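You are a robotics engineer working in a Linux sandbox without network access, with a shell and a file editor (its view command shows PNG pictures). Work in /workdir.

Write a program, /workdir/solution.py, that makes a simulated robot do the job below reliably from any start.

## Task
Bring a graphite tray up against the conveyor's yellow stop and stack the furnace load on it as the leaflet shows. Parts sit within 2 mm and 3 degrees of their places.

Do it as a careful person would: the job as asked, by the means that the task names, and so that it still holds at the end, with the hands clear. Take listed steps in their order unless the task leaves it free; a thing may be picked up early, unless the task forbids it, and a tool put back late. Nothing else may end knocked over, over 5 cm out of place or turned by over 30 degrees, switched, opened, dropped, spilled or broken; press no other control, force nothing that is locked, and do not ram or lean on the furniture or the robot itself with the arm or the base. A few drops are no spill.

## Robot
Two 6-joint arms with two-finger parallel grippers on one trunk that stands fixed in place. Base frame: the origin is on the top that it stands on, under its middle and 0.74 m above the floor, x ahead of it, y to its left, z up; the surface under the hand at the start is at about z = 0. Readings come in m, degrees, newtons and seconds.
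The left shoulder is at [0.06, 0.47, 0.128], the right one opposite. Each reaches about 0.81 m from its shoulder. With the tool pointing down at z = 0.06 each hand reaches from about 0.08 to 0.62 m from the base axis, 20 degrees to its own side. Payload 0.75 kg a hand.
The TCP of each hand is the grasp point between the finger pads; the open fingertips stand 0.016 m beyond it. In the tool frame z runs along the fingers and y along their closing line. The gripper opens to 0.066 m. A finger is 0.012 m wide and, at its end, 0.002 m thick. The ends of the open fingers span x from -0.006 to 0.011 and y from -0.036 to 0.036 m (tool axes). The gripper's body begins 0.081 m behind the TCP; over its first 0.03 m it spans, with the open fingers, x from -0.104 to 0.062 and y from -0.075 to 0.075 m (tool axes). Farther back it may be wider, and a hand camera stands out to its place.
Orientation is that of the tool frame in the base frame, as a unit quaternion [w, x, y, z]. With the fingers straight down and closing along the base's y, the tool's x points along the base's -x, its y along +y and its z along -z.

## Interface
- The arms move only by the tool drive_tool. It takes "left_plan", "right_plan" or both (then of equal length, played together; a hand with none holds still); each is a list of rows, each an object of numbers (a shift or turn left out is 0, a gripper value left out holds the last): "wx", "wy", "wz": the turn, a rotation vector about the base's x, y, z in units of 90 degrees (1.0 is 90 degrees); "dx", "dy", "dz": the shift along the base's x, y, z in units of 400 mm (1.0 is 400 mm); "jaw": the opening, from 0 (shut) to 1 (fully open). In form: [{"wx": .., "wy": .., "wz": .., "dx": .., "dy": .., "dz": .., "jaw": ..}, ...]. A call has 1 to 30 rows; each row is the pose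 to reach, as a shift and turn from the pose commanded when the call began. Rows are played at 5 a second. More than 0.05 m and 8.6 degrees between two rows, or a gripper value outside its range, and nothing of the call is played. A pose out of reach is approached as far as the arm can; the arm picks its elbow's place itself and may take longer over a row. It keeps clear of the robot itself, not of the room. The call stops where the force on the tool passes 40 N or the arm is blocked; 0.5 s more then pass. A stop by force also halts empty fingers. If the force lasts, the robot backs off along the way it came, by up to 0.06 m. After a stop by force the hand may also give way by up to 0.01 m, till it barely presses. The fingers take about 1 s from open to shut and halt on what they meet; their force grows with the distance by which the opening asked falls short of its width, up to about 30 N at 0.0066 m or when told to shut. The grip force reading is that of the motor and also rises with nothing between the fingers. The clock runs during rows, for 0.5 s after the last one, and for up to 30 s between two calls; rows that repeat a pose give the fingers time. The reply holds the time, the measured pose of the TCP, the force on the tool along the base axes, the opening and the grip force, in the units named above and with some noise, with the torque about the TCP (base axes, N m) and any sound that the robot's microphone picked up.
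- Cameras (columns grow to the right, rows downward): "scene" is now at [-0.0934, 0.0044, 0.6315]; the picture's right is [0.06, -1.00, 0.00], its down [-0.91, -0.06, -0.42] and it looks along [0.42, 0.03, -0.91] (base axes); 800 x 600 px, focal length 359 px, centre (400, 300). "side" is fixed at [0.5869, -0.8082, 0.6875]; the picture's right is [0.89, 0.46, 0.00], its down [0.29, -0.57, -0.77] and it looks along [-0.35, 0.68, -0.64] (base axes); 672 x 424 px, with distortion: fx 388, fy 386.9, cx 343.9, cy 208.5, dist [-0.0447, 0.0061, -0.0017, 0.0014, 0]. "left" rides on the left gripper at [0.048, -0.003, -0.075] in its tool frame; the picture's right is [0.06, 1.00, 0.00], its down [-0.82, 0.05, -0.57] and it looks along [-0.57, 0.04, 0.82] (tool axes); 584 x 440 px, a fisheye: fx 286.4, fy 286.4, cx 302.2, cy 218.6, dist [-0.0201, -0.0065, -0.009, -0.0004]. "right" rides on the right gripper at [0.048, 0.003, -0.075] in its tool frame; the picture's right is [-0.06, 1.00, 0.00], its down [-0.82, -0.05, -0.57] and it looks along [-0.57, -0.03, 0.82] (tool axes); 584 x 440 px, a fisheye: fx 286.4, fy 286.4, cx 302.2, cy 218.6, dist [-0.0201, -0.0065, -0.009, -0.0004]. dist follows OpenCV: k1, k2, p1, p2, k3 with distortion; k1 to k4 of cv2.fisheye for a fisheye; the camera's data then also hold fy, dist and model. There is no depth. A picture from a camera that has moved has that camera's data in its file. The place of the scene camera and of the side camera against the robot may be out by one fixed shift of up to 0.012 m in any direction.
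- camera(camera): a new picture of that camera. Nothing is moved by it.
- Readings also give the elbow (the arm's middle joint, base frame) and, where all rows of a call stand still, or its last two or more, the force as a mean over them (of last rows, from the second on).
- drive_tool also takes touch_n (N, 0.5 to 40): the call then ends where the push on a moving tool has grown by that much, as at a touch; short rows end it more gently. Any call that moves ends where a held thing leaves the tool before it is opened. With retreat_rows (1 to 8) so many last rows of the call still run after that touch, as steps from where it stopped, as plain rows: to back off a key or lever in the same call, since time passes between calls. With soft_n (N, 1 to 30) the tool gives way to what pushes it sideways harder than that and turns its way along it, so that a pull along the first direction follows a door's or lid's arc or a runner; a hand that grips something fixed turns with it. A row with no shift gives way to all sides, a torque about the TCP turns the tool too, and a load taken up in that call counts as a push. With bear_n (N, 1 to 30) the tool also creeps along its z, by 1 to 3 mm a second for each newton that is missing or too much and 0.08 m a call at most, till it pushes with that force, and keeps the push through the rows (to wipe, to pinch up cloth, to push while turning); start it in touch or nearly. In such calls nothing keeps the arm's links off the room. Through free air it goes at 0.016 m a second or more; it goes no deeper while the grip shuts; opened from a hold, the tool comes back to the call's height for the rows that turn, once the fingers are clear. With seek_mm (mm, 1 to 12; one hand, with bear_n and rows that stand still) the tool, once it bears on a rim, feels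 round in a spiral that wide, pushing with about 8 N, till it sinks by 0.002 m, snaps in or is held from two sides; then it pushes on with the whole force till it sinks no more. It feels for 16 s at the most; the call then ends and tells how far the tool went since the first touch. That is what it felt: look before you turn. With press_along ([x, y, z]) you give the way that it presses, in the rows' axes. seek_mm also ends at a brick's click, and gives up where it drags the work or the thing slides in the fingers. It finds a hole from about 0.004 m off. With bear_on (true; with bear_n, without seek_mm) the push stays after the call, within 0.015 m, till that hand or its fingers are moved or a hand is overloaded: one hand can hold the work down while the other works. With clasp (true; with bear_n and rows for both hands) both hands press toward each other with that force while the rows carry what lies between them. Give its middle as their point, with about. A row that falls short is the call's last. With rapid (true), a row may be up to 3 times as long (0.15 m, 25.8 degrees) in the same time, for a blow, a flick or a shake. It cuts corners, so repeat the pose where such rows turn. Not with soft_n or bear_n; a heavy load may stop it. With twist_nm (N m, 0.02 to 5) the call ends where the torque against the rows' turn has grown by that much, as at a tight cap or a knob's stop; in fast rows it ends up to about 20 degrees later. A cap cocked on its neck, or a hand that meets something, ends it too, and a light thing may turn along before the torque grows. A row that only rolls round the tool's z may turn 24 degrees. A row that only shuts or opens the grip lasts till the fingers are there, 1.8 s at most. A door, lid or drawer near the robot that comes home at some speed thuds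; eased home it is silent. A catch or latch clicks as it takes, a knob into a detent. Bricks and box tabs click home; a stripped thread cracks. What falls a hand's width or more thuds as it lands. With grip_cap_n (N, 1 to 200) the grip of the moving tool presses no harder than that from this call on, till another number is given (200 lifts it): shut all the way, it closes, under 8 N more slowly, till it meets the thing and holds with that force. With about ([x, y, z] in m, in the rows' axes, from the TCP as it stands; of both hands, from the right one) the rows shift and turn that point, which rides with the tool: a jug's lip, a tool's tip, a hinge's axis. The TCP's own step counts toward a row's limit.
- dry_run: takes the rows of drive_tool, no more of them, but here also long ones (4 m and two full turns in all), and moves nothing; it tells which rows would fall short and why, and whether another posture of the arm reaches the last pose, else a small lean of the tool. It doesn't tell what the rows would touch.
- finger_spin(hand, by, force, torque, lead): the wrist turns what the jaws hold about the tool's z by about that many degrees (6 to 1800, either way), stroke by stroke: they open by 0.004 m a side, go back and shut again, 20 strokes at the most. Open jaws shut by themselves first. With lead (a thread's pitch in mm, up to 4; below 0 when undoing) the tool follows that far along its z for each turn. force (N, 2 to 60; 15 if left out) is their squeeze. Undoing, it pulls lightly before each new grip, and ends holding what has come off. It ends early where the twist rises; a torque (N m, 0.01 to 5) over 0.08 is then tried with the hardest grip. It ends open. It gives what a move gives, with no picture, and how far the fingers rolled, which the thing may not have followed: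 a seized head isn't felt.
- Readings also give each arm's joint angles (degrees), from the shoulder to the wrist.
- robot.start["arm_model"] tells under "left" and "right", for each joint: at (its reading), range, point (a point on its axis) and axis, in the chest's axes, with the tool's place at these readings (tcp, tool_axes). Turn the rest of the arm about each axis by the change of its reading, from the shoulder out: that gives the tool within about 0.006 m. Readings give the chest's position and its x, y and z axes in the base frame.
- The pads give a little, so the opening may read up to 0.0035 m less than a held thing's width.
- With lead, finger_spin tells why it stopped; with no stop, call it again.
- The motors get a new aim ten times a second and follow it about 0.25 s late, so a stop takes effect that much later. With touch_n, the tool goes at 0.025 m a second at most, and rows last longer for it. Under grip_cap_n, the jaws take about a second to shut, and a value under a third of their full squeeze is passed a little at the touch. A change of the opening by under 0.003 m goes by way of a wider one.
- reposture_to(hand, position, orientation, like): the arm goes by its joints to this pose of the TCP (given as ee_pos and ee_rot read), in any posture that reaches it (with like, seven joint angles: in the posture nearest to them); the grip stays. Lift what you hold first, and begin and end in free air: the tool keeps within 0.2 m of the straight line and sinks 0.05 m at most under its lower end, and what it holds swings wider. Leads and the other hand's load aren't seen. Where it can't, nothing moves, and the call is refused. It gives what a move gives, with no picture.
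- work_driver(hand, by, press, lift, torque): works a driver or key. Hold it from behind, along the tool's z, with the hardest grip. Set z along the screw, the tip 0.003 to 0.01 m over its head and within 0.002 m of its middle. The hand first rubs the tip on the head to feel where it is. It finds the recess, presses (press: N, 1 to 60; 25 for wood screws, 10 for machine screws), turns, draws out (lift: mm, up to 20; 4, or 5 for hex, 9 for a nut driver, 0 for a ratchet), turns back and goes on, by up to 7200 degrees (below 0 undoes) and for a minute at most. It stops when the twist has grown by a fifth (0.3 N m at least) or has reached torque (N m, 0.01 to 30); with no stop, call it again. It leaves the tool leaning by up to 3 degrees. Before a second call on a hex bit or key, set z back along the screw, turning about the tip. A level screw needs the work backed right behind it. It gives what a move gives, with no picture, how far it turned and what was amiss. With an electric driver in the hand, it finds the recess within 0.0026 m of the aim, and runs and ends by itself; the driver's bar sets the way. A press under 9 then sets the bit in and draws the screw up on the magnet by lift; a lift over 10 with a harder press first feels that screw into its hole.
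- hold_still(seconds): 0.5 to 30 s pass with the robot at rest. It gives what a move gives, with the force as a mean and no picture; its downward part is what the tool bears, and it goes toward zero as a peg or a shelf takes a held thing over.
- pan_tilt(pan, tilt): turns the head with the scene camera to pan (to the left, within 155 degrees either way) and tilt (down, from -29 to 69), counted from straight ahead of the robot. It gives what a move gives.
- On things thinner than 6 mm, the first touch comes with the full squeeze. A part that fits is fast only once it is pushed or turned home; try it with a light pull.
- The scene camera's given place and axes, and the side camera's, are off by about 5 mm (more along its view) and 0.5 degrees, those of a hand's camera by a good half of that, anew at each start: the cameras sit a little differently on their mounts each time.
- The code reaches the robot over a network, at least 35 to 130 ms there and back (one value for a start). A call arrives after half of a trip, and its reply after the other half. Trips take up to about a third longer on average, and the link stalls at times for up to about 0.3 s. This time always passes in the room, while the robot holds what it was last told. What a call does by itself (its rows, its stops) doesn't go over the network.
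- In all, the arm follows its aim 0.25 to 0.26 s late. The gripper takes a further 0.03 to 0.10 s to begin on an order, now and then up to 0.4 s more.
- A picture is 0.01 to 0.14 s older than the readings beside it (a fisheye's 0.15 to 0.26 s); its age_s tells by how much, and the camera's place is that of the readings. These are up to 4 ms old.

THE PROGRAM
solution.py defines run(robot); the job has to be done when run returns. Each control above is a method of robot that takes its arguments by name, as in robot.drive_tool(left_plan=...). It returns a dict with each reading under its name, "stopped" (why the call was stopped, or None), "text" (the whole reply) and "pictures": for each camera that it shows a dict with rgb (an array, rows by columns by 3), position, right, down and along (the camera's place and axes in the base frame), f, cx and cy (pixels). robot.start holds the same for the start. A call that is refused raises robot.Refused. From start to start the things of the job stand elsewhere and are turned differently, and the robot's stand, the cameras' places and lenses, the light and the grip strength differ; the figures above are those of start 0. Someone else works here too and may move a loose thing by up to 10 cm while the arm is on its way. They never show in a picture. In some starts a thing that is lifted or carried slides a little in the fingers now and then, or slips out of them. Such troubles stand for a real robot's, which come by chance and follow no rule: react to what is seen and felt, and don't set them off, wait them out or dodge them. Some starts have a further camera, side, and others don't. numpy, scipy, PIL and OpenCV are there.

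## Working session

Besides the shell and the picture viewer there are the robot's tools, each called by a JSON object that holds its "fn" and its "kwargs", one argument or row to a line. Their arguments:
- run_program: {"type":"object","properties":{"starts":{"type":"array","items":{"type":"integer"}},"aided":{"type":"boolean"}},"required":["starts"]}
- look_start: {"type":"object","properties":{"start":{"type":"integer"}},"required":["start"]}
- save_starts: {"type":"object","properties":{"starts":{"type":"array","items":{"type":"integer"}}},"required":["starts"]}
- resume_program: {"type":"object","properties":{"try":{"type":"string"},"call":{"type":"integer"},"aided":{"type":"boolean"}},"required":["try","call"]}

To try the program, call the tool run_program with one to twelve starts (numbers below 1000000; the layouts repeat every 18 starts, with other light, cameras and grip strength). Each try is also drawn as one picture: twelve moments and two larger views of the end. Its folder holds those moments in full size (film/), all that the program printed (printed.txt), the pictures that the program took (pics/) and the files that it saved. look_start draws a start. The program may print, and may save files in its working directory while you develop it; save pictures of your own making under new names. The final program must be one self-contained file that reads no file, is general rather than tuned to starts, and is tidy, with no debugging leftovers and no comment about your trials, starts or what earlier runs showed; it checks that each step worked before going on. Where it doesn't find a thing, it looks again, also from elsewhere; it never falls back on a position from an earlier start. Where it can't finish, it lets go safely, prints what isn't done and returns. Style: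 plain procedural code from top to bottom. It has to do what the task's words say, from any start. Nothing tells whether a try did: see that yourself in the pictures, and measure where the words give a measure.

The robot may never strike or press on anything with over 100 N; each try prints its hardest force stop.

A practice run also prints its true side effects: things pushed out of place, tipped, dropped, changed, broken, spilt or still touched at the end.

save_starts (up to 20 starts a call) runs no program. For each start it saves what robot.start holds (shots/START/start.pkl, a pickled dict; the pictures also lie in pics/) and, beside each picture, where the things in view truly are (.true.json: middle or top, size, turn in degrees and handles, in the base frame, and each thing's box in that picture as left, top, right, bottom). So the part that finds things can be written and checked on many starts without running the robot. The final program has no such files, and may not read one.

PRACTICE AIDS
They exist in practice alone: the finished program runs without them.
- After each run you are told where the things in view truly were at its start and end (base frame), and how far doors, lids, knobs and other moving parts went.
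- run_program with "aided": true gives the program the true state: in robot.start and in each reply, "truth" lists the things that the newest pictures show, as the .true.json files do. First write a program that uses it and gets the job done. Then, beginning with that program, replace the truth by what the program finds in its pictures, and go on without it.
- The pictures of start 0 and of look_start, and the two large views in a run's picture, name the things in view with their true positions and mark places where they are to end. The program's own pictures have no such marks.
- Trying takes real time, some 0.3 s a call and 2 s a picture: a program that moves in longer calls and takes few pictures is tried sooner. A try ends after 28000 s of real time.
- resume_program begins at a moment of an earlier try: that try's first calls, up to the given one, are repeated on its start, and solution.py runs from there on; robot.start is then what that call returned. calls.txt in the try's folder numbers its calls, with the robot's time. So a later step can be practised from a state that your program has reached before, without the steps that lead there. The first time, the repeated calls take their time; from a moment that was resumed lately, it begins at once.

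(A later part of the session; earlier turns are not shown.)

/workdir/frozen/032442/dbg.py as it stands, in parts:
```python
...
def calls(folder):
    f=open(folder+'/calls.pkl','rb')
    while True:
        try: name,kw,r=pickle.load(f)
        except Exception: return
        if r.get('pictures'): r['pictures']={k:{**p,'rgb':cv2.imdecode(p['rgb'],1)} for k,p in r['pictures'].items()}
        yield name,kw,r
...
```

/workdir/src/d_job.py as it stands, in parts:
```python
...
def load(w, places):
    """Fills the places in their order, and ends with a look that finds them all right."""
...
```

{"fn": "run_program", "kwargs": {
  "starts": [50,51,52,53,54,55,56,57],
  "aided": true
}}

```text
start 50: the program ran to its end; ended at 1183 s after 570 calls; force stops 0; side effects: none; picture: runs/018_start50/film.png
truly, at the start (base frame, m): pocketed graphite tray middle [0.302, 0.121, 0.06], turned -89.0 degrees; pocketed graphite tray middle [0.3, 0.398, 0.06], turned -91.0 degrees; thick iron ring middle [0.083, -0.087, 0.007], turned -101.0 degrees; flanged iron bush middle [0.258, -0.382, 0.011], turned -112.0 degrees; thick iron ring middle [0.151, -0.131, 0.007], turned 180.0 degrees; flanged iron bush middle [0.172, -0.021, 0.011], turned -38.0 degrees; thick iron ring middle [0.221, -0.314, 0.007], turned -77.0 degrees; flanged iron bush middle [0.567, -0.25, 0.011], turned 120.0 degrees; thick iron ring middle [0.263, -0.192, 0.007], turned -161.0 degrees; flanged iron bush middle [0.381, -0.363, 0.011], turned 110.0 degrees; thick iron ring middle [0.316, -0.274, 0.007], turned -178.0 degrees; flanged iron bush middle [0.566, -0.316, 0.011], turned 59.0 degrees; thick iron ring middle [0.368, -0.218, 0.007], turned -34.0 degrees; flanged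 iron bush middle [0.141, -0.227, 0.011], turned -30.0 degrees; ceramic post middle [0.305, -0.134, 0.02], turned -151.0 degrees; ceramic post middle [0.445, -0.123, 0.02], turned -114.0 degrees
truly, at the end (base frame, m): pocketed graphite tray middle [0.299, 0.03, 0.06], turned -90.0 degrees; pocketed graphite tray middle [0.299, 0.03, 0.098], turned -90.0 degrees; thick iron ring middle [0.347, 0.088, 0.057], turned -115.0 degrees; flanged iron bush middle [0.348, -0.03, 0.099], turned -76.0 degrees; thick iron ring middle [0.252, 0.087, 0.057], turned 172.0 degrees; flanged iron bush middle [0.347, 0.088, 0.099], turned -96.0 degrees; thick iron ring middle [0.252, 0.029, 0.057], turned -68.0 degrees; flanged iron bush middle [0.252, 0.029, 0.099], turned 174.0 degrees; thick iron ring middle [0.347, -0.029, 0.057], turned -154.0 degrees; flanged iron bush middle [0.347, 0.03, 0.099], turned 155.0 degrees; thick iron ring middle [0.347, 0.029, 0.057], turned -148.0 degrees; flanged iron bush middle [0.252, 0.088, 0.099], turned 107.0 degrees; thick iron ring middle [0.252, -0.029, 0.057], turned 2.0 degrees; flanged iron bush middle [0.251, -0.029, 0.099], turned -38.0 degrees; ceramic post middle [0.233, 0.133, 0.07], turned -152.0 degrees; ceramic post middle [0.365, 0.134, 0.07], turned 173.0 degrees
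[570 1183s] travel right [ 340.1 -470.   220. ] q [ -2. -93.  95.   5.  88.  -4.] miss [ 0.16 -0.49  0.1  -0.1   0.16  0.21]
The load is stacked against the stop.

start 51: the program ran to its end; ended at 946 s after 481 calls; force stops 0; side effects: none; picture: runs/018_start51/film.png
truly, at the start (base frame, m): pocketed graphite tray middle [0.3, 0.115, 0.06], turned -89.0 degrees; pocketed graphite tray middle [0.3, 0.398, 0.06], turned -91.0 degrees; thick iron ring middle [0.345, -0.2, 0.007], turned 81.0 degrees; flanged iron bush middle [0.077, -0.278, 0.011], turned 59.0 degrees; thick iron ring middle [0.258, -0.197, 0.007], turned 20.0 degrees; flanged iron bush middle [0.525, -0.222, 0.011], turned -51.0 degrees; thick iron ring middle [0.189, -0.271, 0.007], turned -114.0 degrees; flanged iron bush middle [0.145, -0.2, 0.011], turned -122.0 degrees; thick iron ring middle [0.396, -0.142, 0.007], turned -40.0 degrees; flanged iron bush middle [0.385, -0.5, 0.011], turned 110.0 degrees; thick iron ring middle [0.412, -0.212, 0.007], turned -127.0 degrees; flanged iron bush middle [0.464, -0.379, 0.011], turned 131.0 degrees; thick iron ring middle [0.369, -0.369, 0.007], turned 173.0 degrees; flanged iron bush middle [0.423, -0.301, 0.011], turned 143.0 degrees; ceramic post middle [0.11, 0.022, 0.02], turned 143.0 degrees; ceramic post middle [0.597, -0.387, 0.02], turned 68.0 degrees
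truly, at the end (base frame, m): pocketed graphite tray middle [0.299, 0.029, 0.06], turned -90.0 degrees; pocketed graphite tray middle [0.299, 0.029, 0.098], turned -90.0 degrees; thick iron ring middle [0.348, 0.088, 0.057], turned 106.0 degrees; flanged iron bush middle [0.251, 0.028, 0.099], turned 35.0 degrees; thick iron ring middle [0.347, 0.029, 0.057], turned 20.0 degrees; flanged iron bush middle [0.348, 0.087, 0.099], turned -19.0 degrees; thick iron ring middle [0.251, 0.087, 0.057], turned -91.0 degrees; flanged iron bush middle [0.252, 0.087, 0.099], turned -122.0 degrees; thick iron ring middle [0.251, -0.028, 0.057], turned -77.0 degrees; flanged iron bush middle [0.251, -0.03, 0.099], turned 176.0 degrees; thick iron ring middle [0.347, -0.03, 0.057], turned -111.0 degrees; flanged iron bush middle [0.348, 0.028, 0.099], turned 176.0 degrees; thick iron ring middle [0.251, 0.028, 0.057], turned -134.0 degrees; flanged iron bush middle [0.347, -0.029, 0.099], turned 171.0 degrees; ceramic post middle [0.365, 0.133, 0.07], turned 106.0 degrees; ceramic post middle [0.233, 0.132, 0.07], turned 129.0 degrees
[481 946s] travel right [ 340.  -469.8  220. ] q [ -3. -94.  96.   4.  89.   1.] miss [-0.22 -0.42 -0.19 -0.08  0.43 -0.25]
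The load is stacked against the stop.

start 52: the program ran to its end; ended at 1047 s after 517 calls; force stops 0; side effects: none; picture: runs/018_start52/film.png
truly, at the start (base frame, m): pocketed graphite tray middle [0.3, 0.065, 0.06], turned -89.0 degrees; pocketed graphite tray middle [0.3, 0.348, 0.06], turned -91.0 degrees; thick iron ring middle [0.257, -0.312, 0.007], turned 30.0 degrees; flanged iron bush middle [0.11, -0.122, 0.011], turned -87.0 degrees; thick iron ring middle [0.131, -0.3, 0.007], turned -17.0 degrees; flanged iron bush middle [0.421, -0.401, 0.011], turned -13.0 degrees; thick iron ring middle [0.208, -0.405, 0.007], turned -103.0 degrees; flanged iron bush middle [0.287, -0.454, 0.011], turned 63.0 degrees; thick iron ring middle [0.161, -0.202, 0.007], turned -84.0 degrees; flanged iron bush middle [0.226, -0.25, 0.011], turned 9.0 degrees; thick iron ring middle [0.359, -0.315, 0.007], turned -13.0 degrees; flanged iron bush middle [0.329, -0.234, 0.011], turned -156.0 degrees; thick iron ring middle [0.291, -0.394, 0.007], turned -162.0 degrees; flanged iron bush middle [0.436, -0.077, 0.011], turned 167.0 degrees; ceramic post middle [0.47, -0.182, 0.02], turned 72.0 degrees; ceramic post middle [0.405, -0.252, 0.02], turned -176.0 degrees
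truly, at the end (base frame, m): pocketed graphite tray middle [0.3, -0.02, 0.06], turned -90.0 degrees; pocketed graphite tray middle [0.299, -0.021, 0.098], turned -90.0 degrees; thick iron ring middle [0.347, -0.022, 0.057], turned 45.0 degrees; flanged iron bush middle [0.346, 0.038, 0.099], turned -58.0 degrees; thick iron ring middle [0.253, -0.078, 0.057], turned -25.0 degrees; flanged iron bush middle [0.251, -0.023, 0.099], turned 38.0 degrees; thick iron ring middle [0.252, -0.021, 0.057], turned -66.0 degrees; flanged iron bush middle [0.251, -0.08, 0.099], turned 135.0 degrees; thick iron ring middle [0.251, 0.037, 0.057], turned -84.0 degrees; flanged iron bush middle [0.348, -0.079, 0.099], turned 2.0 degrees; thick iron ring middle [0.348, 0.038, 0.057], turned 15.0 degrees; flanged iron bush middle [0.251, 0.037, 0.099], turned -134.0 degrees; thick iron ring middle [0.348, -0.079, 0.057], turned -124.0 degrees; flanged iron bush middle [0.347, -0.021, 0.099], turned 148.0 degrees; ceramic post middle [0.365, -0.125, 0.07], turned 117.0 degrees; ceramic post middle [0.366, 0.083, 0.07], turned -146.0 degrees
[517 1047s] travel right [ 340.1 -469.9  220. ] q [ -1. -94.  96.   1.  89.   2.] miss [ 0.08 -0.4   0.04 -0.08  0.03  0.1 ]
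The load is stacked against the stop.

start 53: the program ran to its end; ended at 1111 s after 535 calls; force stops 0; side effects: none; picture: runs/018_start53/film.png
truly, at the start (base frame, m): pocketed graphite tray middle [0.3, 0.115, 0.06], turned -89.0 degrees; pocketed graphite tray middle [0.3, 0.398, 0.06], turned -91.0 degrees; thick iron ring middle [0.061, -0.089, 0.007], turned -127.0 degrees; flanged iron bush middle [0.559, -0.122, 0.011], turned -44.0 degrees; thick iron ring middle [0.048, -0.193, 0.007], turned 4.0 degrees; flanged iron bush middle [0.56, -0.339, 0.011], turned -133.0 degrees; thick iron ring middle [0.201, -0.354, 0.007], turned 93.0 degrees; flanged iron bush middle [0.252, -0.297, 0.011], turned -17.0 degrees; thick iron ring middle [0.347, -0.189, 0.007], turned 148.0 degrees; flanged iron bush middle [0.355, -0.388, 0.011], turned 3.0 degrees; thick iron ring middle [0.23, -0.16, 0.007], turned -178.0 degrees; flanged iron bush middle [0.472, -0.4, 0.011], turned -93.0 degrees; thick iron ring middle [0.313, -0.293, 0.007], turned -14.0 degrees; flanged iron bush middle [0.089, -0.347, 0.011], turned 107.0 degrees; ceramic post middle [0.449, -0.28, 0.02], turned 122.0 degrees; ceramic post middle [0.309, -0.47, 0.02], turned -114.0 degrees
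truly, at the end (base frame, m): pocketed graphite tray middle [0.299, 0.029, 0.06], turned -90.0 degrees; pocketed graphite tray middle [0.299, 0.029, 0.098], turned -90.0 degrees; thick iron ring middle [0.251, -0.029, 0.057], turned -21.0 degrees; flanged iron bush middle [0.251, 0.087, 0.099], turned -5.0 degrees; thick iron ring middle [0.252, 0.087, 0.057], turned -18.0 degrees; flanged iron bush middle [0.347, 0.088, 0.099], turned -85.0 degrees; thick iron ring middle [0.348, -0.028, 0.057], turned 116.0 degrees; flanged iron bush middle [0.25, 0.028, 0.099], turned 4.0 degrees; thick iron ring middle [0.348, 0.03, 0.057], turned 164.0 degrees; flanged iron bush middle [0.347, 0.028, 0.099], turned 49.0 degrees; thick iron ring middle [0.348, 0.088, 0.057], turned -163.0 degrees; flanged iron bush middle [0.349, -0.029, 0.099], turned -40.0 degrees; flanged iron bush middle [0.251, -0.029, 0.099], turned 169.0 degrees; ceramic post middle [0.233, 0.133, 0.07], turned 175.0 degrees; ceramic post middle [0.364, 0.134, 0.07], turned -20.0 degrees; ceramic post middle [0.234, -0.075, 0.07], turned -170.0 degrees
[535 1111s] travel right [ 339.8 -470.   220. ] q [  1. -93.  96.  -2.  88.  -3.] miss [-0.12 -0.45 -0.26  0.4   0.16  0.08]
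The load is stacked against the stop.

start 54: the program ran to its end; ended at 1172 s after 561 calls; force stops 0; side effects: none; picture: runs/018_start54/film.png
truly, at the start (base frame, m): pocketed graphite tray middle [0.3, 0.115, 0.06], turned -89.0 degrees; pocketed graphite tray middle [0.3, 0.398, 0.06], turned -91.0 degrees; thick iron ring middle [0.259, -0.205, 0.007], turned -65.0 degrees; flanged iron bush middle [0.482, -0.214, 0.011], turned -36.0 degrees; thick iron ring middle [0.132, -0.152, 0.007], turned 174.0 degrees; flanged iron bush middle [0.133, -0.36, 0.011], turned 28.0 degrees; thick iron ring middle [0.241, -0.386, 0.007], turned -3.0 degrees; flanged iron bush middle [0.524, -0.361, 0.011], turned 65.0 degrees; thick iron ring middle [0.382, -0.226, 0.007], turned 37.0 degrees; flanged iron bush middle [0.475, -0.48, 0.011], turned -104.0 degrees; thick iron ring middle [0.411, -0.164, 0.007], turned 154.0 degrees; flanged iron bush middle [0.156, -0.229, 0.011], turned -54.0 degrees; thick iron ring middle [0.374, -0.313, 0.007], turned 77.0 degrees; flanged iron bush middle [0.434, -0.37, 0.011], turned -7.0 degrees; ceramic post middle [0.318, -0.312, 0.02], turned -16.0 degrees; ceramic post middle [0.318, -0.37, 0.02], turned -54.0 degrees
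truly, at the end (base frame, m): pocketed graphite tray middle [0.3, 0.029, 0.06], turned -90.0 degrees; pocketed graphite tray middle [0.3, 0.029, 0.098], turned -90.0 degrees; thick iron ring middle [0.348, 0.029, 0.057], turned -66.0 degrees; flanged iron bush middle [0.252, 0.028, 0.099], turned -1.0 degrees; thick iron ring middle [0.348, 0.087, 0.057], turned -156.0 degrees; flanged iron bush middle [0.251, -0.03, 0.099], turned -19.0 degrees; thick iron ring middle [0.252, 0.029, 0.057], turned 33.0 degrees; flanged iron bush middle [0.253, 0.087, 0.099], turned 123.0 degrees; thick iron ring middle [0.347, -0.03, 0.057], turned 51.0 degrees; flanged iron bush middle [0.347, 0.027, 0.099], turned -48.0 degrees; thick iron ring middle [0.252, -0.03, 0.057], turned 145.0 degrees; flanged iron bush middle [0.349, -0.028, 0.099], turned -70.0 degrees; thick iron ring middle [0.252, 0.087, 0.057], turned 119.0 degrees; flanged iron bush middle [0.349, 0.086, 0.099], turned 37.0 degrees; ceramic post middle [0.366, 0.133, 0.07], turned 65.0 degrees; ceramic post middle [0.234, -0.074, 0.07], turned -2.0 degrees
[561 1172s] travel right [ 340.  -469.8  220. ] q [ -4. -94.  96.   8.  88.   1.] miss [ 0.06 -1.54  0.82  1.59 -0.48  0.11]
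The load is stacked against the stop.

start 55: the program ran to its end; ended at 1076 s after 531 calls; force stops 0; side effects: none; picture: runs/018_start55/film.png
truly, at the start (base frame, m): pocketed graphite tray middle [0.301, 0.131, 0.06], turned -90.0 degrees; pocketed graphite tray middle [0.3, 0.398, 0.06], turned -91.0 degrees; thick iron ring middle [0.112, -0.181, 0.007], turned -156.0 degrees; flanged iron bush middle [0.407, -0.139, 0.011], turned -103.0 degrees; thick iron ring middle [0.227, -0.298, 0.007], turned 14.0 degrees; flanged iron bush middle [0.553, -0.199, 0.011], turned -36.0 degrees; thick iron ring middle [0.165, -0.34, 0.007], turned 158.0 degrees; flanged iron bush middle [0.141, -0.079, 0.011], turned 14.0 degrees; thick iron ring middle [0.339, -0.176, 0.007], turned -91.0 degrees; flanged iron bush middle [0.43, -0.28, 0.011], turned 25.0 degrees; thick iron ring middle [0.251, -0.241, 0.007], turned -174.0 degrees; flanged iron bush middle [0.42, -0.014, 0.011], turned -117.0 degrees; thick iron ring middle [0.322, -0.251, 0.007], turned -130.0 degrees; flanged iron bush middle [0.174, -0.401, 0.011], turned -168.0 degrees; ceramic post middle [0.378, -0.302, 0.02], turned 89.0 degrees; ceramic post middle [0.323, -0.436, 0.02], turned 31.0 degrees
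truly, at the end (base frame, m): pocketed graphite tray middle [0.3, 0.03, 0.06], turned -90.0 degrees; pocketed graphite tray middle [0.3, 0.029, 0.098], turned -90.0 degrees; thick iron ring middle [0.349, 0.03, 0.057], turned -173.0 degrees; flanged iron bush middle [0.347, -0.029, 0.099], turned -155.0 degrees; thick iron ring middle [0.348, -0.029, 0.057], turned 23.0 degrees; flanged iron bush middle [0.349, 0.028, 0.099], turned -16.0 degrees; thick iron ring middle [0.252, 0.028, 0.057], turned 174.0 degrees; flanged iron bush middle [0.348, 0.086, 0.099], turned 54.0 degrees; thick iron ring middle [0.348, 0.087, 0.057], turned -75.0 degrees; flanged iron bush middle [0.252, 0.028, 0.099], turned 70.0 degrees; thick iron ring middle [0.253, 0.087, 0.057], turned -152.0 degrees; flanged iron bush middle [0.253, 0.087, 0.099], turned -50.0 degrees; thick iron ring middle [0.252, -0.03, 0.057], turned -103.0 degrees; flanged iron bush middle [0.252, -0.03, 0.099], turned -153.0 degrees; ceramic post middle [0.234, -0.074, 0.07], turned 143.0 degrees; ceramic post middle [0.366, 0.133, 0.07], turned 144.0 degrees
[531 1076s] travel right [ 340.1 -470.   220. ] q [ -3. -94.  96.   4.  89.  -6.] miss [-0.13 -0.51 -0.47  0.54  0.69  0.05]
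The load is stacked against the stop.

start 56: the program ran to its end; ended at 1034 s after 504 calls; force stops 0; side effects: none; picture: runs/018_start56/film.png
truly, at the start (base frame, m): pocketed graphite tray middle [0.3, 0.115, 0.06], turned -89.0 degrees; pocketed graphite tray middle [0.3, 0.398, 0.06], turned -91.0 degrees; thick iron ring middle [0.164, -0.165, 0.007], turned -174.0 degrees; flanged iron bush middle [0.571, -0.225, 0.011], turned -143.0 degrees; thick iron ring middle [0.127, -0.242, 0.007], turned -179.0 degrees; flanged iron bush middle [0.292, -0.408, 0.011], turned 163.0 degrees; thick iron ring middle [0.26, -0.287, 0.007], turned -168.0 degrees; flanged iron bush middle [0.521, -0.304, 0.011], turned 30.0 degrees; thick iron ring middle [0.387, -0.189, 0.007], turned -68.0 degrees; flanged iron bush middle [0.349, -0.49, 0.011], turned -112.0 degrees; thick iron ring middle [0.295, -0.159, 0.007], turned -37.0 degrees; flanged iron bush middle [0.548, -0.125, 0.011], turned -28.0 degrees; thick iron ring middle [0.466, -0.341, 0.007], turned 75.0 degrees; flanged iron bush middle [0.094, -0.145, 0.011], turned 109.0 degrees; ceramic post middle [0.245, -0.129, 0.02], turned -69.0 degrees; ceramic post middle [0.392, -0.138, 0.02], turned 55.0 degrees
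truly, at the end (base frame, m): pocketed graphite tray middle [0.3, 0.03, 0.06], turned -90.0 degrees; pocketed graphite tray middle [0.301, 0.029, 0.098], turned -90.0 degrees; thick iron ring middle [0.348, -0.03, 0.057], turned 163.0 degrees; flanged iron bush middle [0.252, 0.029, 0.099], turned -90.0 degrees; thick iron ring middle [0.349, 0.088, 0.057], turned 165.0 degrees; flanged iron bush middle [0.348, 0.029, 0.099], turned -153.0 degrees; thick iron ring middle [0.253, 0.029, 0.057], turned -146.0 degrees; flanged iron bush middle [0.253, 0.087, 0.099], turned 83.0 degrees; thick iron ring middle [0.347, 0.029, 0.057], turned -60.0 degrees; flanged iron bush middle [0.349, -0.03, 0.099], turned -44.0 degrees; thick iron ring middle [0.252, -0.029, 0.057], turned -67.0 degrees; flanged iron bush middle [0.252, -0.028, 0.099], turned 65.0 degrees; thick iron ring middle [0.253, 0.088, 0.057], turned 128.0 degrees; flanged iron bush middle [0.349, 0.088, 0.099], turned 131.0 degrees; ceramic post middle [0.234, -0.074, 0.07], turned -91.0 degrees; ceramic post middle [0.235, 0.134, 0.07], turned 47.0 degrees
[504 1034s] travel right [ 340. -470.  220.] q [ -1. -94.  97.   2.  89.  -4.] miss [ 0.27 -0.87  0.19  0.01 -0.09  0.39]
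The load is stacked against the stop.

start 57: the program ran to its end; ended at 1085 s after 525 calls; force stops 0; side effects: none; picture: runs/018_start57/film.png
truly, at the start (base frame, m): pocketed graphite tray middle [0.3, 0.115, 0.06], turned -89.0 degrees; pocketed graphite tray middle [0.3, 0.398, 0.06], turned -91.0 degrees; thick iron ring middle [0.048, -0.081, 0.007], turned -107.0 degrees; flanged iron bush middle [0.169, 0.15, 0.011], turned 71.0 degrees; thick iron ring middle [0.177, -0.225, 0.007], turned -144.0 degrees; flanged iron bush middle [0.353, -0.226, 0.011], turned 31.0 degrees; thick iron ring middle [0.191, -0.392, 0.007], turned -3.0 degrees; flanged iron bush middle [0.61, -0.364, 0.011], turned -179.0 degrees; thick iron ring middle [0.241, -0.219, 0.007], turned -96.0 degrees; flanged iron bush middle [0.612, -0.294, 0.011], turned -81.0 degrees; thick iron ring middle [0.22, -0.157, 0.007], turned -163.0 degrees; flanged iron bush middle [0.55, -0.208, 0.011], turned -109.0 degrees; thick iron ring middle [0.265, -0.355, 0.007], turned -149.0 degrees; flanged iron bush middle [0.566, -0.153, 0.011], turned -66.0 degrees; ceramic post middle [0.372, -0.316, 0.02], turned -64.0 degrees; ceramic post middle [0.31, -0.147, 0.02], turned -92.0 degrees
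truly, at the end (base frame, m): pocketed graphite tray middle [0.301, 0.03, 0.06], turned -90.0 degrees; pocketed graphite tray middle [0.301, 0.03, 0.098], turned -90.0 degrees; thick iron ring middle [0.252, -0.027, 0.057], turned -156.0 degrees; flanged iron bush middle [0.348, 0.088, 0.099], turned 19.0 degrees; thick iron ring middle [0.349, 0.031, 0.057], turned -143.0 degrees; flanged iron bush middle [0.252, 0.029, 0.099], turned 54.0 degrees; thick iron ring middle [0.252, 0.029, 0.057], turned 34.0 degrees; flanged iron bush middle [0.348, 0.03, 0.099], turned -134.0 degrees; thick iron ring middle [0.252, 0.088, 0.057], turned -91.0 degrees; flanged iron bush middle [0.347, -0.029, 0.099], turned -19.0 degrees; thick iron ring middle [0.349, 0.089, 0.057], turned -155.0 degrees; flanged iron bush middle [0.252, 0.088, 0.099], turned -66.0 degrees; thick iron ring middle [0.349, -0.029, 0.057], turned -123.0 degrees; flanged iron bush middle [0.253, -0.028, 0.099], turned -29.0 degrees; ceramic post middle [0.235, 0.134, 0.07], turned -19.0 degrees; ceramic post middle [0.235, -0.074, 0.07], turned -115.0 degrees
[525 1085s] travel right [ 339.9 -470.   220. ] q [ -2. -93.  96.   2.  88.   2.] miss [ 0.02 -0.24 -0.32  0.23  0.46  0.14]
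The load is stacked against the stop.
```

```bash
cd /workdir; python3 tmp/chk.py runs/018_start*; grep -E "Setback|REFOUND|ODD|Traceback|hook" runs/018_start*/log.txt | cut -c1-200; grep -c "INSPECTED.*False" runs/018_start*/log.txt
```

```text
018_start50 lower [-1.  1.] ring [ 0.5  -0.83] post [ 0.  -0.5] upper [0. 0.] bush [ 0.5  -0.67] bushL [ 0.5  -0.67] max 2.2 ['post unseen', 'post unseen']
018_start51 lower [-1.  0.] ring [0.17 0.  ] post [ 0.  -0.5] upper [0. 0.] bush [ 0.5 -0.5] bushL [ 0.5 -0.5] max 1.4 ['post unseen', 'post unseen']
018_start52 lower [0. 1.] ring [-0.17 -0.83] post [-0.5 -1. ] upper [-1. -1.] bush [ 0.   -0.33] bushL [-1.   -1.33] max 3.2 ['post unseen', 'post unseen']
018_start53 lower [-1.  0.] ring [0.67 0.33] post [0.   0.33] upper [0. 0.] bush [ 0.17 -0.17] bushL [ 0.17 -0.17] max 2.0 ['post unseen']
018_start54 lower [0. 0.] ring [-0.17 -0.33] post [0.  0.5] upper [0. 0.] bush [ 0.17 -0.67] bushL [ 0.17 -0.67] max 2.2 ['post unseen', 'post unseen']
018_start55 lower [0. 1.] ring [ 0.33 -1.17] post [ 0.  -0.5] upper [ 0. -1.] bush [ 0.17 -0.67] bushL [ 0.17 -1.67] max 2.2 ['post unseen', 'post unseen']
018_start56 lower [0. 1.] ring [ 0.33 -0.83] post [0.5 0. ] upper [ 1. -1.] bush [-0.5   0.17] bushL [ 0.5  -0.83] max 2.2 ['post unseen', 'post unseen']
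018_start57 lower [1. 1.] ring [-0.5   0.17] post [0. 0.] upper [0. 0.] bush [-1.   -0.33] bushL [-1.   -0.33] max 2.2 ['post unseen', 'post unseen']
ring [ 0.15 -0.44] [0.65 0.86]
post [ 0.   -0.18] [0.49 0.62]
upper [ 0.   -0.38] [0.5  0.48]
bush [ 0.  -0.4] [0.82 0.76]
bushL [ 0.   -0.77] [0.89 0.85]
runs/018_start50/log.txt:Setback: the ring is no longer where it was.
runs/018_start50/log.txt:Setback: the ring is no longer where it was.
runs/018_start50/log.txt:Setback: the right arm was stopped (stopped in row 12 (right hand): the held thing left the tool; the commanded pose is now the measured one).
runs/018_start57/log.txt:Setback: the right hand missed the ring.
runs/018_start50/log.txt:1
runs/018_start51/log.txt:0
runs/018_start52/log.txt:0
runs/018_start53/log.txt:0
runs/018_start54/log.txt:0
runs/018_start55/log.txt:0
runs/018_start56/log.txt:0
runs/018_start57/log.txt:0
```

View /workdir/runs/018_start53/film.png

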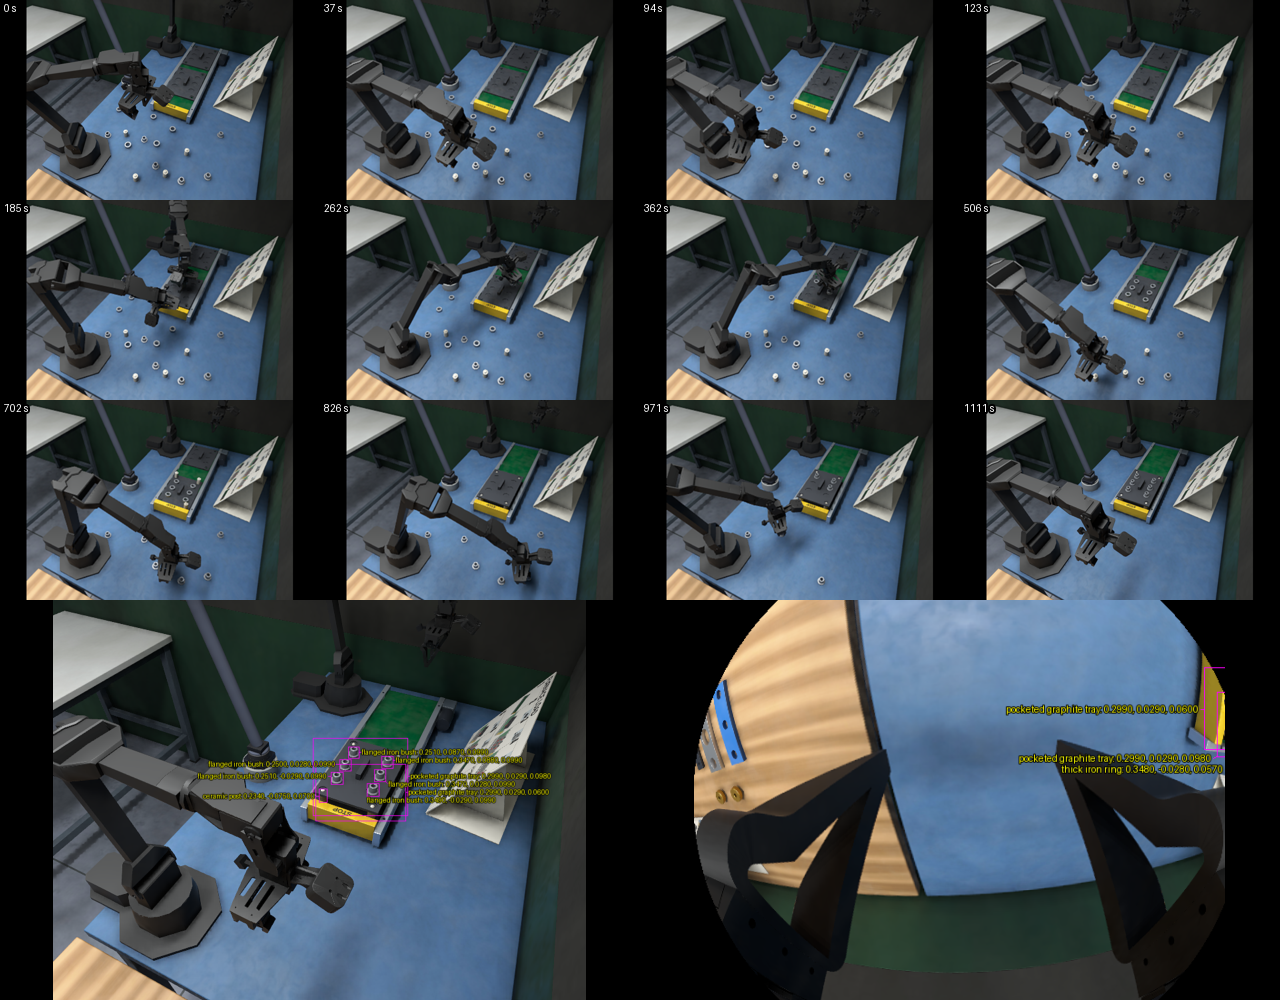

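```bash
cd /workdir; cat > tmp/tl.py <<'E'
import sys,pickle,numpy as np,re
for run in sys.argv[1:]:
    f=open(run+'/calls.pkl','rb'); last=None; out=[]; i=0
    while True:
        try: n,kw,r=pickle.load(f)
        except Exception: break
        i+=1
        c=[t for t in (r.get('truth') or []) if 'tray' in t['name'] and t['centre'][2]<0.062 and t['centre'][1]<0.1]
        if c:
            v=tuple(round(1000*x) for x in c[0]['centre'][:2])+(c[0]['yaw'],)
            if v!=last: out.append((i,v)); last=v
    L=open(run+'/log.txt').read()
    print(run[5:],out[-9:]); print('    ',re.findall(r'\[(\d+) \d+s\] (PUSH|SQUARE_UP|STACK_TRAY)',L))
    for l in re.findall(r'(\[\d+ \d+s\] SIGHT.*, 60\].*)',L)[-4:]: print('      ',l[:150])
E
python3 tmp/tl.py runs/018_start5[02567]
```

```text
018_start50 [(55, (299, 36, -90.0)), (69, (299, 32, -90.0)), (71, (300, 30, -90.0)), (73, (299, 29, -90.0)), (79, (299, 30, -90.0))]
     [('59', 'SQUARE_UP'), ('62', 'PUSH'), ('359', 'SQUARE_UP'), ('362', 'STACK_TRAY')]
       [75 165s] SIGHT [-0.61  0.27 -0.34] [-0.14  0.14  0.07] tool [300.09  70.11  71.43] F [-6.4, 13.8, 1.5] ([299, 29, 60], 0, -90.0)
       [77 167s] SIGHT [-0.6   0.26 -0.35] [-0.14  0.14  0.07] tool [301.48  70.11  70.01] F [-6.8, 17.9, 1.8] ([299, 29, 60], 0, -90.0)
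       [80 172s] SIGHT [-0.75  0.64 -0.37] [-0.14  0.14  0.1 ] tool [299.82  90.62 113.14] F [0.6, -0.7, -4.1] ([299, 30, 60], 0, -90.0)
       [362 739s] SIGHT [-0.51  0.1  -0.49] [ 0.    0.17 -0.23] tool [338.7  469.97 221.7 ] F [4.6, 0.3, 2.2] ([299, 30, 60], 0, -90.0)
018_start52 [(1, (300, 65, -89.0)), (68, (300, -13, -90.0)), (82, (300, -18, -90.0)), (84, (300, -20, -90.0)), (86, (300, -21, -90.0)), (92, (300, -20, -90.0))]
     [('72', 'SQUARE_UP'), ('75', 'PUSH'), ('336', 'SQUARE_UP'), ('338', 'STACK_TRAY')]
       [88 191s] SIGHT [-0.03  0.21 -0.32] [-0.01  0.03  0.03] tool [311.97  21.03  73.89] F [-3.9, 14.8, 2.2] ([300, -21, 60], 0, -90.0)
       [90 193s] SIGHT [-0.07  0.23 -0.32] [-0.01  0.03  0.05] tool [315.05  20.22  74.41] F [-4.8, 16.7, 2.3] ([300, -21, 60], 0, -90.0)
       [93 198s] SIGHT [-0.09  0.3  -0.32] [-0.01  0.03  0.04] tool [313.1   42.4  111.76] F [0.1, -0.6, -3.5] ([300, -20, 60], 0, -90.0)
       [338 676s] SIGHT [-0.43 -0.13 -0.06] [ 0.02  0.12 -0.02] tool [338.92 471.41 222.68] F [4.8, -0.2, 1.5] ([300, -20, 60], 0, -90.0)
018_start55 [(81, (300, 36, -90.0)), (96, (300, 31, -90.0)), (98, (300, 30, -90.0)), (100, (300, 29, -90.0)), (106, (300, 30, -90.0))]
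     [('85', 'SQUARE_UP'), ('88', 'PUSH'), ('359', 'SQUARE_UP'), ('362', 'STACK_TRAY')]
       [102 229s] SIGHT [-0.19  0.3  -0.34] [-0.07  0.06 -0.04] tool [302.57  74.35  73.75] F [-2.2, 11.9, 2.9] ([300, 29, 60], 0, -90.0)
       [104 230s] SIGHT [-0.17  0.28 -0.34] [-0.07  0.06 -0.05] tool [304.27  73.56  74.32] F [-4.8, 15.0, 3.8] ([300, 29, 60], 0, -90.0)
       [107 235s] SIGHT [-0.2   0.27 -0.33] [-0.07  0.06 -0.05] tool [304.65  95.65 115.8 ] F [0.8, 0.2, -4.4] ([300, 30, 60], 0, -90.0)
       [362 734s] SIGHT [ 0.31 -0.12 -0.26] [-0.03  0.05 -0.02] tool [339.39 469.37 221.98] F [5.0, -1.7, 0.7] ([300, 30, 60], 0, -90.0)
018_start56 [(48, (300, 35, -90.0)), (63, (300, 30, -90.0)), (65, (300, 29, -90.0)), (92, (300, 30, -90.0))]
     [('52', 'SQUARE_UP'), ('55', 'PUSH'), ('333', 'SQUARE_UP'), ('336', 'STACK_TRAY')]
       [67 143s] SIGHT [-0.05  0.28 -0.5 ] [-0.25  0.29  0.02] tool [305.86  72.67  72.52] F [-5.3, 11.1, 0.3] ([300, 29, 60], 0, -90.0)
       [69 145s] SIGHT [-0.03  0.26 -0.5 ] [-0.24  0.29  0.02] tool [306.78  72.66  71.28] F [-5.7, 17.0, 2.9] ([300, 29, 60], 0, -90.0)
       [72 150s] SIGHT [-0.05  0.32 -0.5 ] [-0.24  0.29  0.03] tool [306.34  92.58 113.97] F [1.1, -1.2, -4.3] ([300, 29, 60], 0, -90.0)
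       [336 674s] SIGHT [ 0.34 -0.12  0.06] [-0.03  0.22 -0.35] tool [338.6  470.05 221.38] F [4.9, -0.2, 1.8] ([300, 30, 60], 0, -90.0)
018_start57 [(60, (301, 36, -90.0)), (74, (301, 31, -90.0)), (76, (301, 29, -90.0)), (85, (301, 30, -90.0))]
     [('64', 'SQUARE_UP'), ('67', 'PUSH'), ('347', 'SQUARE_UP'), ('350', 'STACK_TRAY')]
       [80 177s] SIGHT [ 0.68  0.26 -0.32] [-0.06  0.11 -0.02] tool [303.87  74.23  71.17] F [-6.4, 14.4, 1.0] ([301, 29, 60], 0, -90.0)
       [82 179s] SIGHT [ 0.68  0.24 -0.31] [-0.06  0.11 -0.01] tool [304.49  74.34  70.48] F [-7.0, 16.4, 1.8] ([301, 29, 60], 0, -90.0)
       [85 184s] SIGHT [ 0.58  0.49 -0.33] [-0.06  0.11  0.05] tool [304.88  96.52 111.92] F [1.2, -0.6, -4.1] ([301, 30, 60], 0, -90.0)
       [350 717s] SIGHT [0.84 0.62 0.27] [-0.08  0.07 -0.18] tool [338.68 468.95 222.3 ] F [5.1, -0.3, 1.5] ([301, 30, 60], 0, -90.0)
```

```bash
cd /workdir; grep -n -B22 -A30 "INSPECTED.*False" runs/018_start50/log.txt | cut -c1-220 | grep -v "photo\|travel"; grep -n -B8 -A6 "missed the ring" runs/018_start57/log.txt | cut -c1-200
```

```text
536-[529 1089s]   sight bush [48. 58.] pic 529 sight 1.00 match 0.83 lean 8.3 T ([346, 89, 101], 8, -97.0)
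539-[531 1094s]   sight bush [48. 58.] pic 531 sight 1.00 match 0.81 lean 7.4 T ([346, 89, 101], 8, -97.0)
543-[534 1105s]   sight bush [48. 58.] pic 534 sight 1.00 match 0.56 lean 4.6 T ([346, 89, 101], 8, -97.0)
544-[534 1105s]   sight bush [-48.  58.] pic 527 sight 1.00 match 0.86 lean 0.9 T ([252, 88, 99], 0, 107.0)
545-[534 1105s]   sight bush [-48.  58.] pic 531 sight 0.95 match 0.83 lean 0.8  ([252, 88, 99], 0, 107.0)
546-[534 1105s]   sight bush [-48.  58.] pic 534 sight 1.00 match 0.84 lean 0.9 T ([252, 88, 99], 0, 107.0)
547-[534 1105s]   sight bush [48.  0.] pic 527 sight 1.00 match 0.82 lean 1.2  ([347, 30, 99], 0, 155.0)
548-[534 1105s]   sight bush [48.  0.] pic 529 sight 1.00 match 0.78 lean 1.8  ([347, 30, 99], 0, 155.0)
549-[534 1105s]   sight bush [48.  0.] pic 531 sight 0.91 match 0.80 lean 1.1 T ([347, 30, 99], 0, 155.0)
550-[534 1105s]   sight bush [48.  0.] pic 534 sight 1.00 match 0.87 lean 1.5  ([347, 30, 99], 0, 155.0)
551-[534 1105s]   sight bush [-48.   0.] pic 529 sight 1.00 match 0.85 lean 2.2 T ([252, 29, 99], 0, 174.0)
552-[534 1105s]   sight bush [ 48. -58.] pic 531 sight 1.00 match 0.83 lean 1.4 T ([348, -30, 99], 0, -76.0)
553-[534 1105s]   sight bush [ 48. -58.] pic 534 sight 0.90 match 0.82 lean 2.6  ([348, -30, 99], 0, -76.0)
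556-[536 1112s]   sight bush [-48. -58.] pic 536 sight 1.00 match 0.84 lean 0.7 T ([251, -29, 99], 0, -38.0)
557:[536 1112s] INSPECTED [False, True, True, True, True, True]
558-[536 1112s] PICK left bush(346,85,99 lean 0 to -46) ([346, 89, 101], 8, -97.0)
561-[538 1117s] parts 16 
562-[540 1122s] settle 1 miss [ 0.   -0.73 -0.07] bias [-0.17 -1.19 -0.11  0.24 -0.18  0.06]
564-[541 1122s]   last look 1.00 0.79 [-1.89  2.13  1.65]
565-[543 1126s] descend miss [-0.31 -0.19 -0.82] [0.05 0.2  0.09] tilt 0
566-[544 1128s] CLOSED bush 18.5 grip [ 1.81  0.   25.5 ] [-0. -0. -1.]
568-[546 1130s] inhand True [ 4.26  0.12 25.41] [-7.14 -0.75] grasp [ 1.81  0.   25.5 ]
571-[548 1134s] inhand True [ 4.29  0.14 25.75] [-8.85 -1.42] grasp [ 1.81  0.   25.5 ]
572-[553 1149s] settle 5 miss [ 0.26 -0.44  0.4 ] bias [-0.06 -1.21 -0.34  0.07 -0.04 -0.14]
573-[554 1151s] LOWERED bush [ 0.21  0.44 -0.73] lean [ 0.78 -0.34] tool 8 F [-3.1, 3.0, 3.5]
575-[555 1151s] inhand True [ 3.97 -0.05 25.49] [-6.55  0.14] grasp [ 1.81  0.   25.5 ]
577-[559 1156s]   sight bush [48. 58.] pic 559 sight 1.00 match 0.77 lean 0.3  ([347, 88, 99], 0, -96.0)
578-[559 1156s] INSPECT
581-[561 1159s]   sight bush [48. 58.] pic 561 sight 1.00 match 0.78 lean 1.8 T ([347, 88, 99], 0, -96.0)
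582-[561 1159s]   sight bush [-48.  58.] pic 561 sight 1.00 match 0.86 lean 0.9  ([252, 88, 99], 0, 107.0)
585-[563 1161s]   sight bush [-48.  58.] pic 563 sight 1.00 match 0.85 lean 0.9 T ([252, 88, 99], 0, 107.0)
586-[563 1161s]   sight bush [48.  0.] pic 561 sight 1.00 match 0.86 lean 1.7 T ([347, 30, 99], 0, 155.0)
587-[563 1161s]   sight bush [-48.   0.] pic 561 sight 0.95 match 0.89 lean 1.0 T ([252, 29, 99], 0, 174.0)
90-[86 192s] travel left [339.9 470.  220. ] q [  1. -93.  95.  -3.  88.   0.] miss [ 0.06 -0.19 -0.15 -0.11  0.27  0.18]
91-[87 198s] travel right [ 243.92 -368.77   66.65] q [  27. -116.  146.    4.   35.   -2.] miss [-0.82 -0.18  0.34  0.84  0.08 -1.51]
92-[88 198s] photo right False off  [0.   0.79] [ 0 76] {}
93-[88 198s] parts 16 bbbbbbpppprrrrrr
94-[91 205s] settle 2 miss [-0.31 -0.62 -1.18] bias [ 0.3  -0.34 -0.38 -0.25  0.02  0.41]
95-[92 205s] photo right False off  [0.   0.81] [ 0 76] {}
96-[92 205s]   last look 1.00 0.82 [-0.15 -0.19  0.05]
97-[93 208s] descend miss [-0.68  0.53  0.8 ] [0.01 0.26 0.23] tilt 25
98:Setback: the right hand missed the ring.
99-[96 214s] RECOVERED 16
100-[96 214s] PICK right ring(221,-158,7 lean 0 to 109) ([220, -157, 7], 0, -163.0)
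101-[97 220s] travel right [ 208.09 -180.45   67.03] q [ 63. -90. 127.  -3.  28.  10.] miss [ 0.67  0.3   0.11 -0.76 -0.1   1.09]
102-[98 220s] photo right True off [ 0.2 -0.3 -0.3] [0.87 0.85 0.86] [172  76  78] {0: (([  0.68, 122.87,  52.61]), ([-0.05,  0.08,  0.09]))}
103-[98 220s] parts 16 bbbbbbpppprrrrrr
104-[100 224s] settle 1 miss [ 0.02 -0.36 -0.88] bias [ 0.08 -0.58 -0.49 -0.41  0.16  0.56]
```

```bash
cd /workdir; grep -n "sight bush \[48. 58.\]" runs/018_start50/log.txt | head -12 | cut -c1-200; n=$(grep -n "sight bush \[48. 58.\]" runs/018_start50/log.txt | head -1 | cut -d: -f1); sed -n "$((n-18)),$((n+3))p" runs/018_start50/log.txt | cut -c1-200; sed -n 86,90p runs/018_start57/log.txt | cut -c1-200; sed -n 94,96p runs/018_start57/calls.txt | cut -c1-300;  grep -h -A3 "descend miss.*tilt \(2\|3\)" runs/01[678]*/log.txt | grep -c "missed"; grep -h "descend miss" runs/01[678]*/log.txt | awk '{print $NF}' | sort -n | uniq -c
```

```text
428:[410 844s]   sight bush [48. 58.] pic 410 sight 1.00 match 0.76 lean 6.6  ([346, 89, 101], 8, -97.0)
533:[527 1086s]   sight bush [48. 58.] pic 527 sight 1.00 match 0.53 lean 2.8  ([346, 89, 101], 8, -97.0)
536:[529 1089s]   sight bush [48. 58.] pic 529 sight 1.00 match 0.83 lean 8.3 T ([346, 89, 101], 8, -97.0)
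539:[531 1094s]   sight bush [48. 58.] pic 531 sight 1.00 match 0.81 lean 7.4 T ([346, 89, 101], 8, -97.0)
543:[534 1105s]   sight bush [48. 58.] pic 534 sight 1.00 match 0.56 lean 4.6 T ([346, 89, 101], 8, -97.0)
577:[559 1156s]   sight bush [48. 58.] pic 559 sight 1.00 match 0.77 lean 0.3  ([347, 88, 99], 0, -96.0)
581:[561 1159s]   sight bush [48. 58.] pic 561 sight 1.00 match 0.78 lean 1.8 T ([347, 88, 99], 0, -96.0)
[392 812s] travel left [166.12 -23.43  76.1 ] q [-79. -47.  61.   5.  76. -85.] miss [ 0.06  0.35 -0.31  0.07 -0.03 -0.05]
[393 812s] photo left True off [0.1 0.2 0.4] [0.81 0.74 0.84] [ 45  76 169] {1: (([ -0.56, 123.49,  91.37]), ([ 0.46,  0.04, -0.08]))}
[393 812s] parts 16 bbbbbb
[395 817s] settle 1 miss [0.11 0.49 0.45] bias [-0.07 -1.06 -0.11  0.14  0.03 -0.04]
[396 817s] photo left True off [-0.5  0.1  0.4] [0.87 0.64 0.85] [19 76 60] {1: (([ -0.52, 123.41,  91.4 ]), ([ 0.46,  0.05, -0.07]))}
[396 817s]   last look 1.00 0.76 [-0.24  0.17  1.5 ]
[397 820s] descend miss [0.01 0.39 1.01] [0.16 0.07 0.21] tilt 5
[398 820s] CLOSED bush 18.2 grip [ 3.62  0.   27.22] [-0.09 -0.   -1.  ]
[400 824s] photo left True off [-0.1 -0.1  0.2] [0.87 0.   0.83] [22  0 49] {1: (([ -0.53, 123.4 ,  91.37]), ([ 0.45,  0.06, -0.07]))}
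[400 824s] inhand True [ 3.06  0.03 27.18] [-4.58 -0.09] grasp [ 3.62  0.   27.22]
[401 829s] travel left [346.03  84.25 151.13] q [-53. -57.  63.   0.  80.   2.] miss [ 0.06  0.41 -0.14 -0.    0.51 -0.03]
[402 829s] photo left True off [-0.5  0.5  0.6] [0.85 0.   0.86] [ 67   0 195] {1: (([ -0.6 , 123.08,  91.33]), ([0.42, 0.1 , 0.18]))}
[402 829s] inhand True [ 2.33 -0.   27.64] [-3.53 -0.62] grasp [ 3.62  0.   27.22]
[404 836s] settle 2 miss [-0.22  0.3  -0.28] bias [-0.07 -1.25  0.03  0.08 -0.21 -0.01]
[405 838s] LOWERED bush [-0.41 -0.05 -0.11] lean [ 0.43 -0.4 ] tool 3 F [-3.9, 3.9, 6.4]
[406 838s] photo left True off [-0.8  0.4  0.4] [0.68 0.   0.81] [ 59   0 194] {1: (([ -1.18, 122.83,  91.22]), ([ 0.43,  0.13, -0.02]))}
[406 838s] inhand True [ 4.13  0.33 27.08] [-9.1  -1.05] grasp [ 3.62  0.   27.22]
[410 844s] photo left True off [-0.3  0.2  0.5] [0.88 0.83 0.86] [ 89  76 236] {1: (([ -0.78, 122.85,  91.35]), ([0.42, 0.08, 0.07]))}
[410 844s]   sight bush [48. 58.] pic 410 sight 1.00 match 0.76 lean 6.6  ([346, 89, 101], 8, -97.0)
[410 844s] PICK right bush(564,-319,10 lean 0 to 161) ([566, -316, 11], 0, 59.0)
[411 851s] travel left [340.1 470.  220. ] q [ -1. -94.  96.   1.  88.  -5.] miss [-0.1  -0.35 -0.06 -0.05  0.14 -0.16]
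[412 854s] travel right [ 549.07 -322.76   73.72] q [ 15. -54.  75.   4.  54.  -1.] miss [ 0.02 -0.14  0.28 -0.11 -0.03  0.16]
[82 179s] SIGHT [ 0.68  0.24 -0.31] [-0.06  0.11 -0.01] tool [304.49  74.34  70.48] F [-7.0, 16.4, 1.8] ([301, 29, 60], 0, -90.0)
[85 184s] photo right True off [1.8 4.  2. ] [0.96 0.75 0.84] [225  76 151] {0: (([  0.58, 122.99,  52.67]), ([-0.06,  0.11,  0.05]))}
[85 184s] SIGHT [ 0.58  0.49 -0.33] [-0.06  0.11  0.05] tool [304.88  96.52 111.92] F [1.2, -0.6, -4.1] ([301, 30, 60], 0, -90.0)
[85 184s] PICK right ring(267,-356,6 lean 0 to -174) ([265, -355, 7], 0, -149.0)
[86 192s] travel left [339.9 470.  220. ] q [  1. -93.  95.  -3.  88.   0.] miss [ 0.06 -0.19 -0.15 -0.11  0.27  0.18]
94 209.9 s drive_tool
95 211.4 s drive_tool
96 214.4 s drive_tool
9
    162 0
     81 5
     23 10
      2 11
     69 15
     50 20
     54 25
      7 30
      1 45
```

```bash
cd /workdir; for f in runs/01[5678]*/log.txt; do grep -n -B9 "missed the" $f | grep -E "PICK|travel right|travel left|descend miss|last look|Setback" | cut -c1-170 | sed "s|^|${f:5:12} |"; done | grep -v "travel left \[3[34]" | head -80
```

```text
015_start41/ 466-[440 930s] PICK left ring(340,-16,70 lean 20 to 118) ([349, -22, 57], 0, 68.0)
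015_start41/ 472-[446 942s]   last look 0.88 0.65 [ 1.88 -2.78 -1.34]
015_start41/ 473-[448 946s] descend miss [1.01 0.77 0.36] [ 0.14 -0.26  0.17] tilt 10
015_start41/ 474:Setback: the left hand missed the ring.
016_start38/ 132-[126 260s] PICK right ring(456,-346,9 lean 0 to 84) ([466, -341, 7], 0, 75.0)
016_start38/ 133-[127 264s] travel right [ 430.66 -352.61   69.27] q [ 17. -80. 112.  -1.  34.  -3.] miss [-0.13  0.32  0.03  0.03  0.23 -0.15]
016_start38/ 138-[132 272s]   last look 1.00 0.70 [-0.4  -0.05  0.28]
016_start38/ 139-[134 276s] descend miss [ 0.32 -2.09  0.58] [ 0.14 -0.11 -0.39] tilt 25
016_start38/ 140:Setback: the right hand missed the ring.
016_start38/ 146-[140 290s] travel right [ 352.97 -212.24   65.91] q [ 43. -79. 112. -10.  34.  15.] miss [-0.27  0.09  0.07 -0.13 -0.1   0.21]
016_start38/ 151-[145 298s]   last look 1.00 0.77 [0.25 0.05 0.07]
016_start38/ 152-[147 302s] descend miss [ 1.89 -2.41  0.1 ] [-0.17 -0.14 -0.01] tilt 25
016_start38/ 153:Setback: the right hand missed the ring.
016_start38/ 159-[153 316s] travel right [ 234.45 -317.52   66.89] q [  38. -111.  141.    6.   37.  -16.] miss [-0.05 -0.62  0.05 -0.19  0.24  0.36]
016_start38/ 164-[158 323s]   last look 1.00 0.84 [ 0.23 -0.65  0.68]
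016_start38/ 165-[160 328s] descend miss [-1.76 -1.45 -1.18] [-0.45  0.44  0.12] tilt 25
016_start38/ 166:Setback: the right hand missed the ring.
016_start38/ 168-[163 334s] PICK right ring(161,-178,7 lean 0 to -13) ([164, -165, 7], 0, -174.0)
016_start38/ 169-[164 339s] travel right [ 154.58 -203.46   67.09] q [  67. -100.  133.    6.   33.  -17.] miss [-0.4   0.07  0.18 -0.16 -0.25  0.01]
016_start38/ 174-[168 344s]   last look 1.00 0.84 [ 0.21 -0.29  0.21]
016_start38/ 175-[170 348s] descend miss [-1.48  0.71  0.57] [-0.2  -0.07  0.33] tilt 25
016_start38/ 176:Setback: the right hand missed the ring.
016_start38/ 178-[173 354s] PICK right ring(286,-168,5 lean 0 to 63) ([295, -159, 7], 0, -37.0)
016_start38/ 179-[174 359s] travel right [ 267.3  -186.65   65.37] q [ 55. -86. 120.  -8.  33.  11.] miss [ 0.25  0.15 -0.35 -0.61  0.41  0.53]
016_start38/ 184-[178 364s]   last look 1.00 0.79 [-0.05 -0.35  0.46]
016_start38/ 185-[179 367s] descend miss [-0.32  0.5   1.02] [-0.3   0.25  0.21] tilt 25
016_start38/ 186:Setback: the right hand missed the ring.
016_start39/ 89-[87 187s] PICK right ring(270,-354,6 lean 0 to -56) ([265, -355, 7], 0, -149.0)
016_start39/ 91-[89 200s] travel right [ 247.27 -367.     66.28] q [  28. -116.  147.    3.   34.   -0.] miss [ 0.25 -0.11  0.32 -0.49  0.17  0.64]
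016_start39/ 96-[93 205s]   last look 1.00 0.77 [-0.03 -0.17  0.11]
016_start39/ 97-[94 208s] descend miss [-2.21 -0.14  1.19] [-0.23  0.7   0.32] tilt 25
016_start39/ 98:Setback: the right hand missed the ring.
016_start39/ 100-[97 214s] PICK right ring(226,-156,6 lean 0 to 123) ([220, -157, 7], 0, -163.0)
016_start39/ 101-[98 220s] travel right [ 212.6  -178.31   65.99] q [ 64. -89. 127.  -3.  27.  10.] miss [-0.28  0.28  0.03  0.54  0.36 -0.85]
016_start39/ 106-[103 227s]   last look 1.00 0.75 [ 0.09  0.06 -0.26]
016_start39/ 107-[104 230s] descend miss [ 0.01 -1.64  1.39] [-0.19  0.03 -0.41] tilt 25
016_start39/ 108:Setback: the right hand missed the ring.
018_start57/ 89-[85 184s] PICK right ring(267,-356,6 lean 0 to -174) ([265, -355, 7], 0, -149.0)
018_start57/ 91-[87 198s] travel right [ 243.92 -368.77   66.65] q [  27. -116.  146.    4.   35.   -2.] miss [-0.82 -0.18  0.34  0.84  0.08 -1.51]
018_start57/ 96-[92 205s]   last look 1.00 0.82 [-0.15 -0.19  0.05]
018_start57/ 97-[93 208s] descend miss [-0.68  0.53  0.8 ] [0.01 0.26 0.23] tilt 25
018_start57/ 98:Setback: the right hand missed the ring.
```

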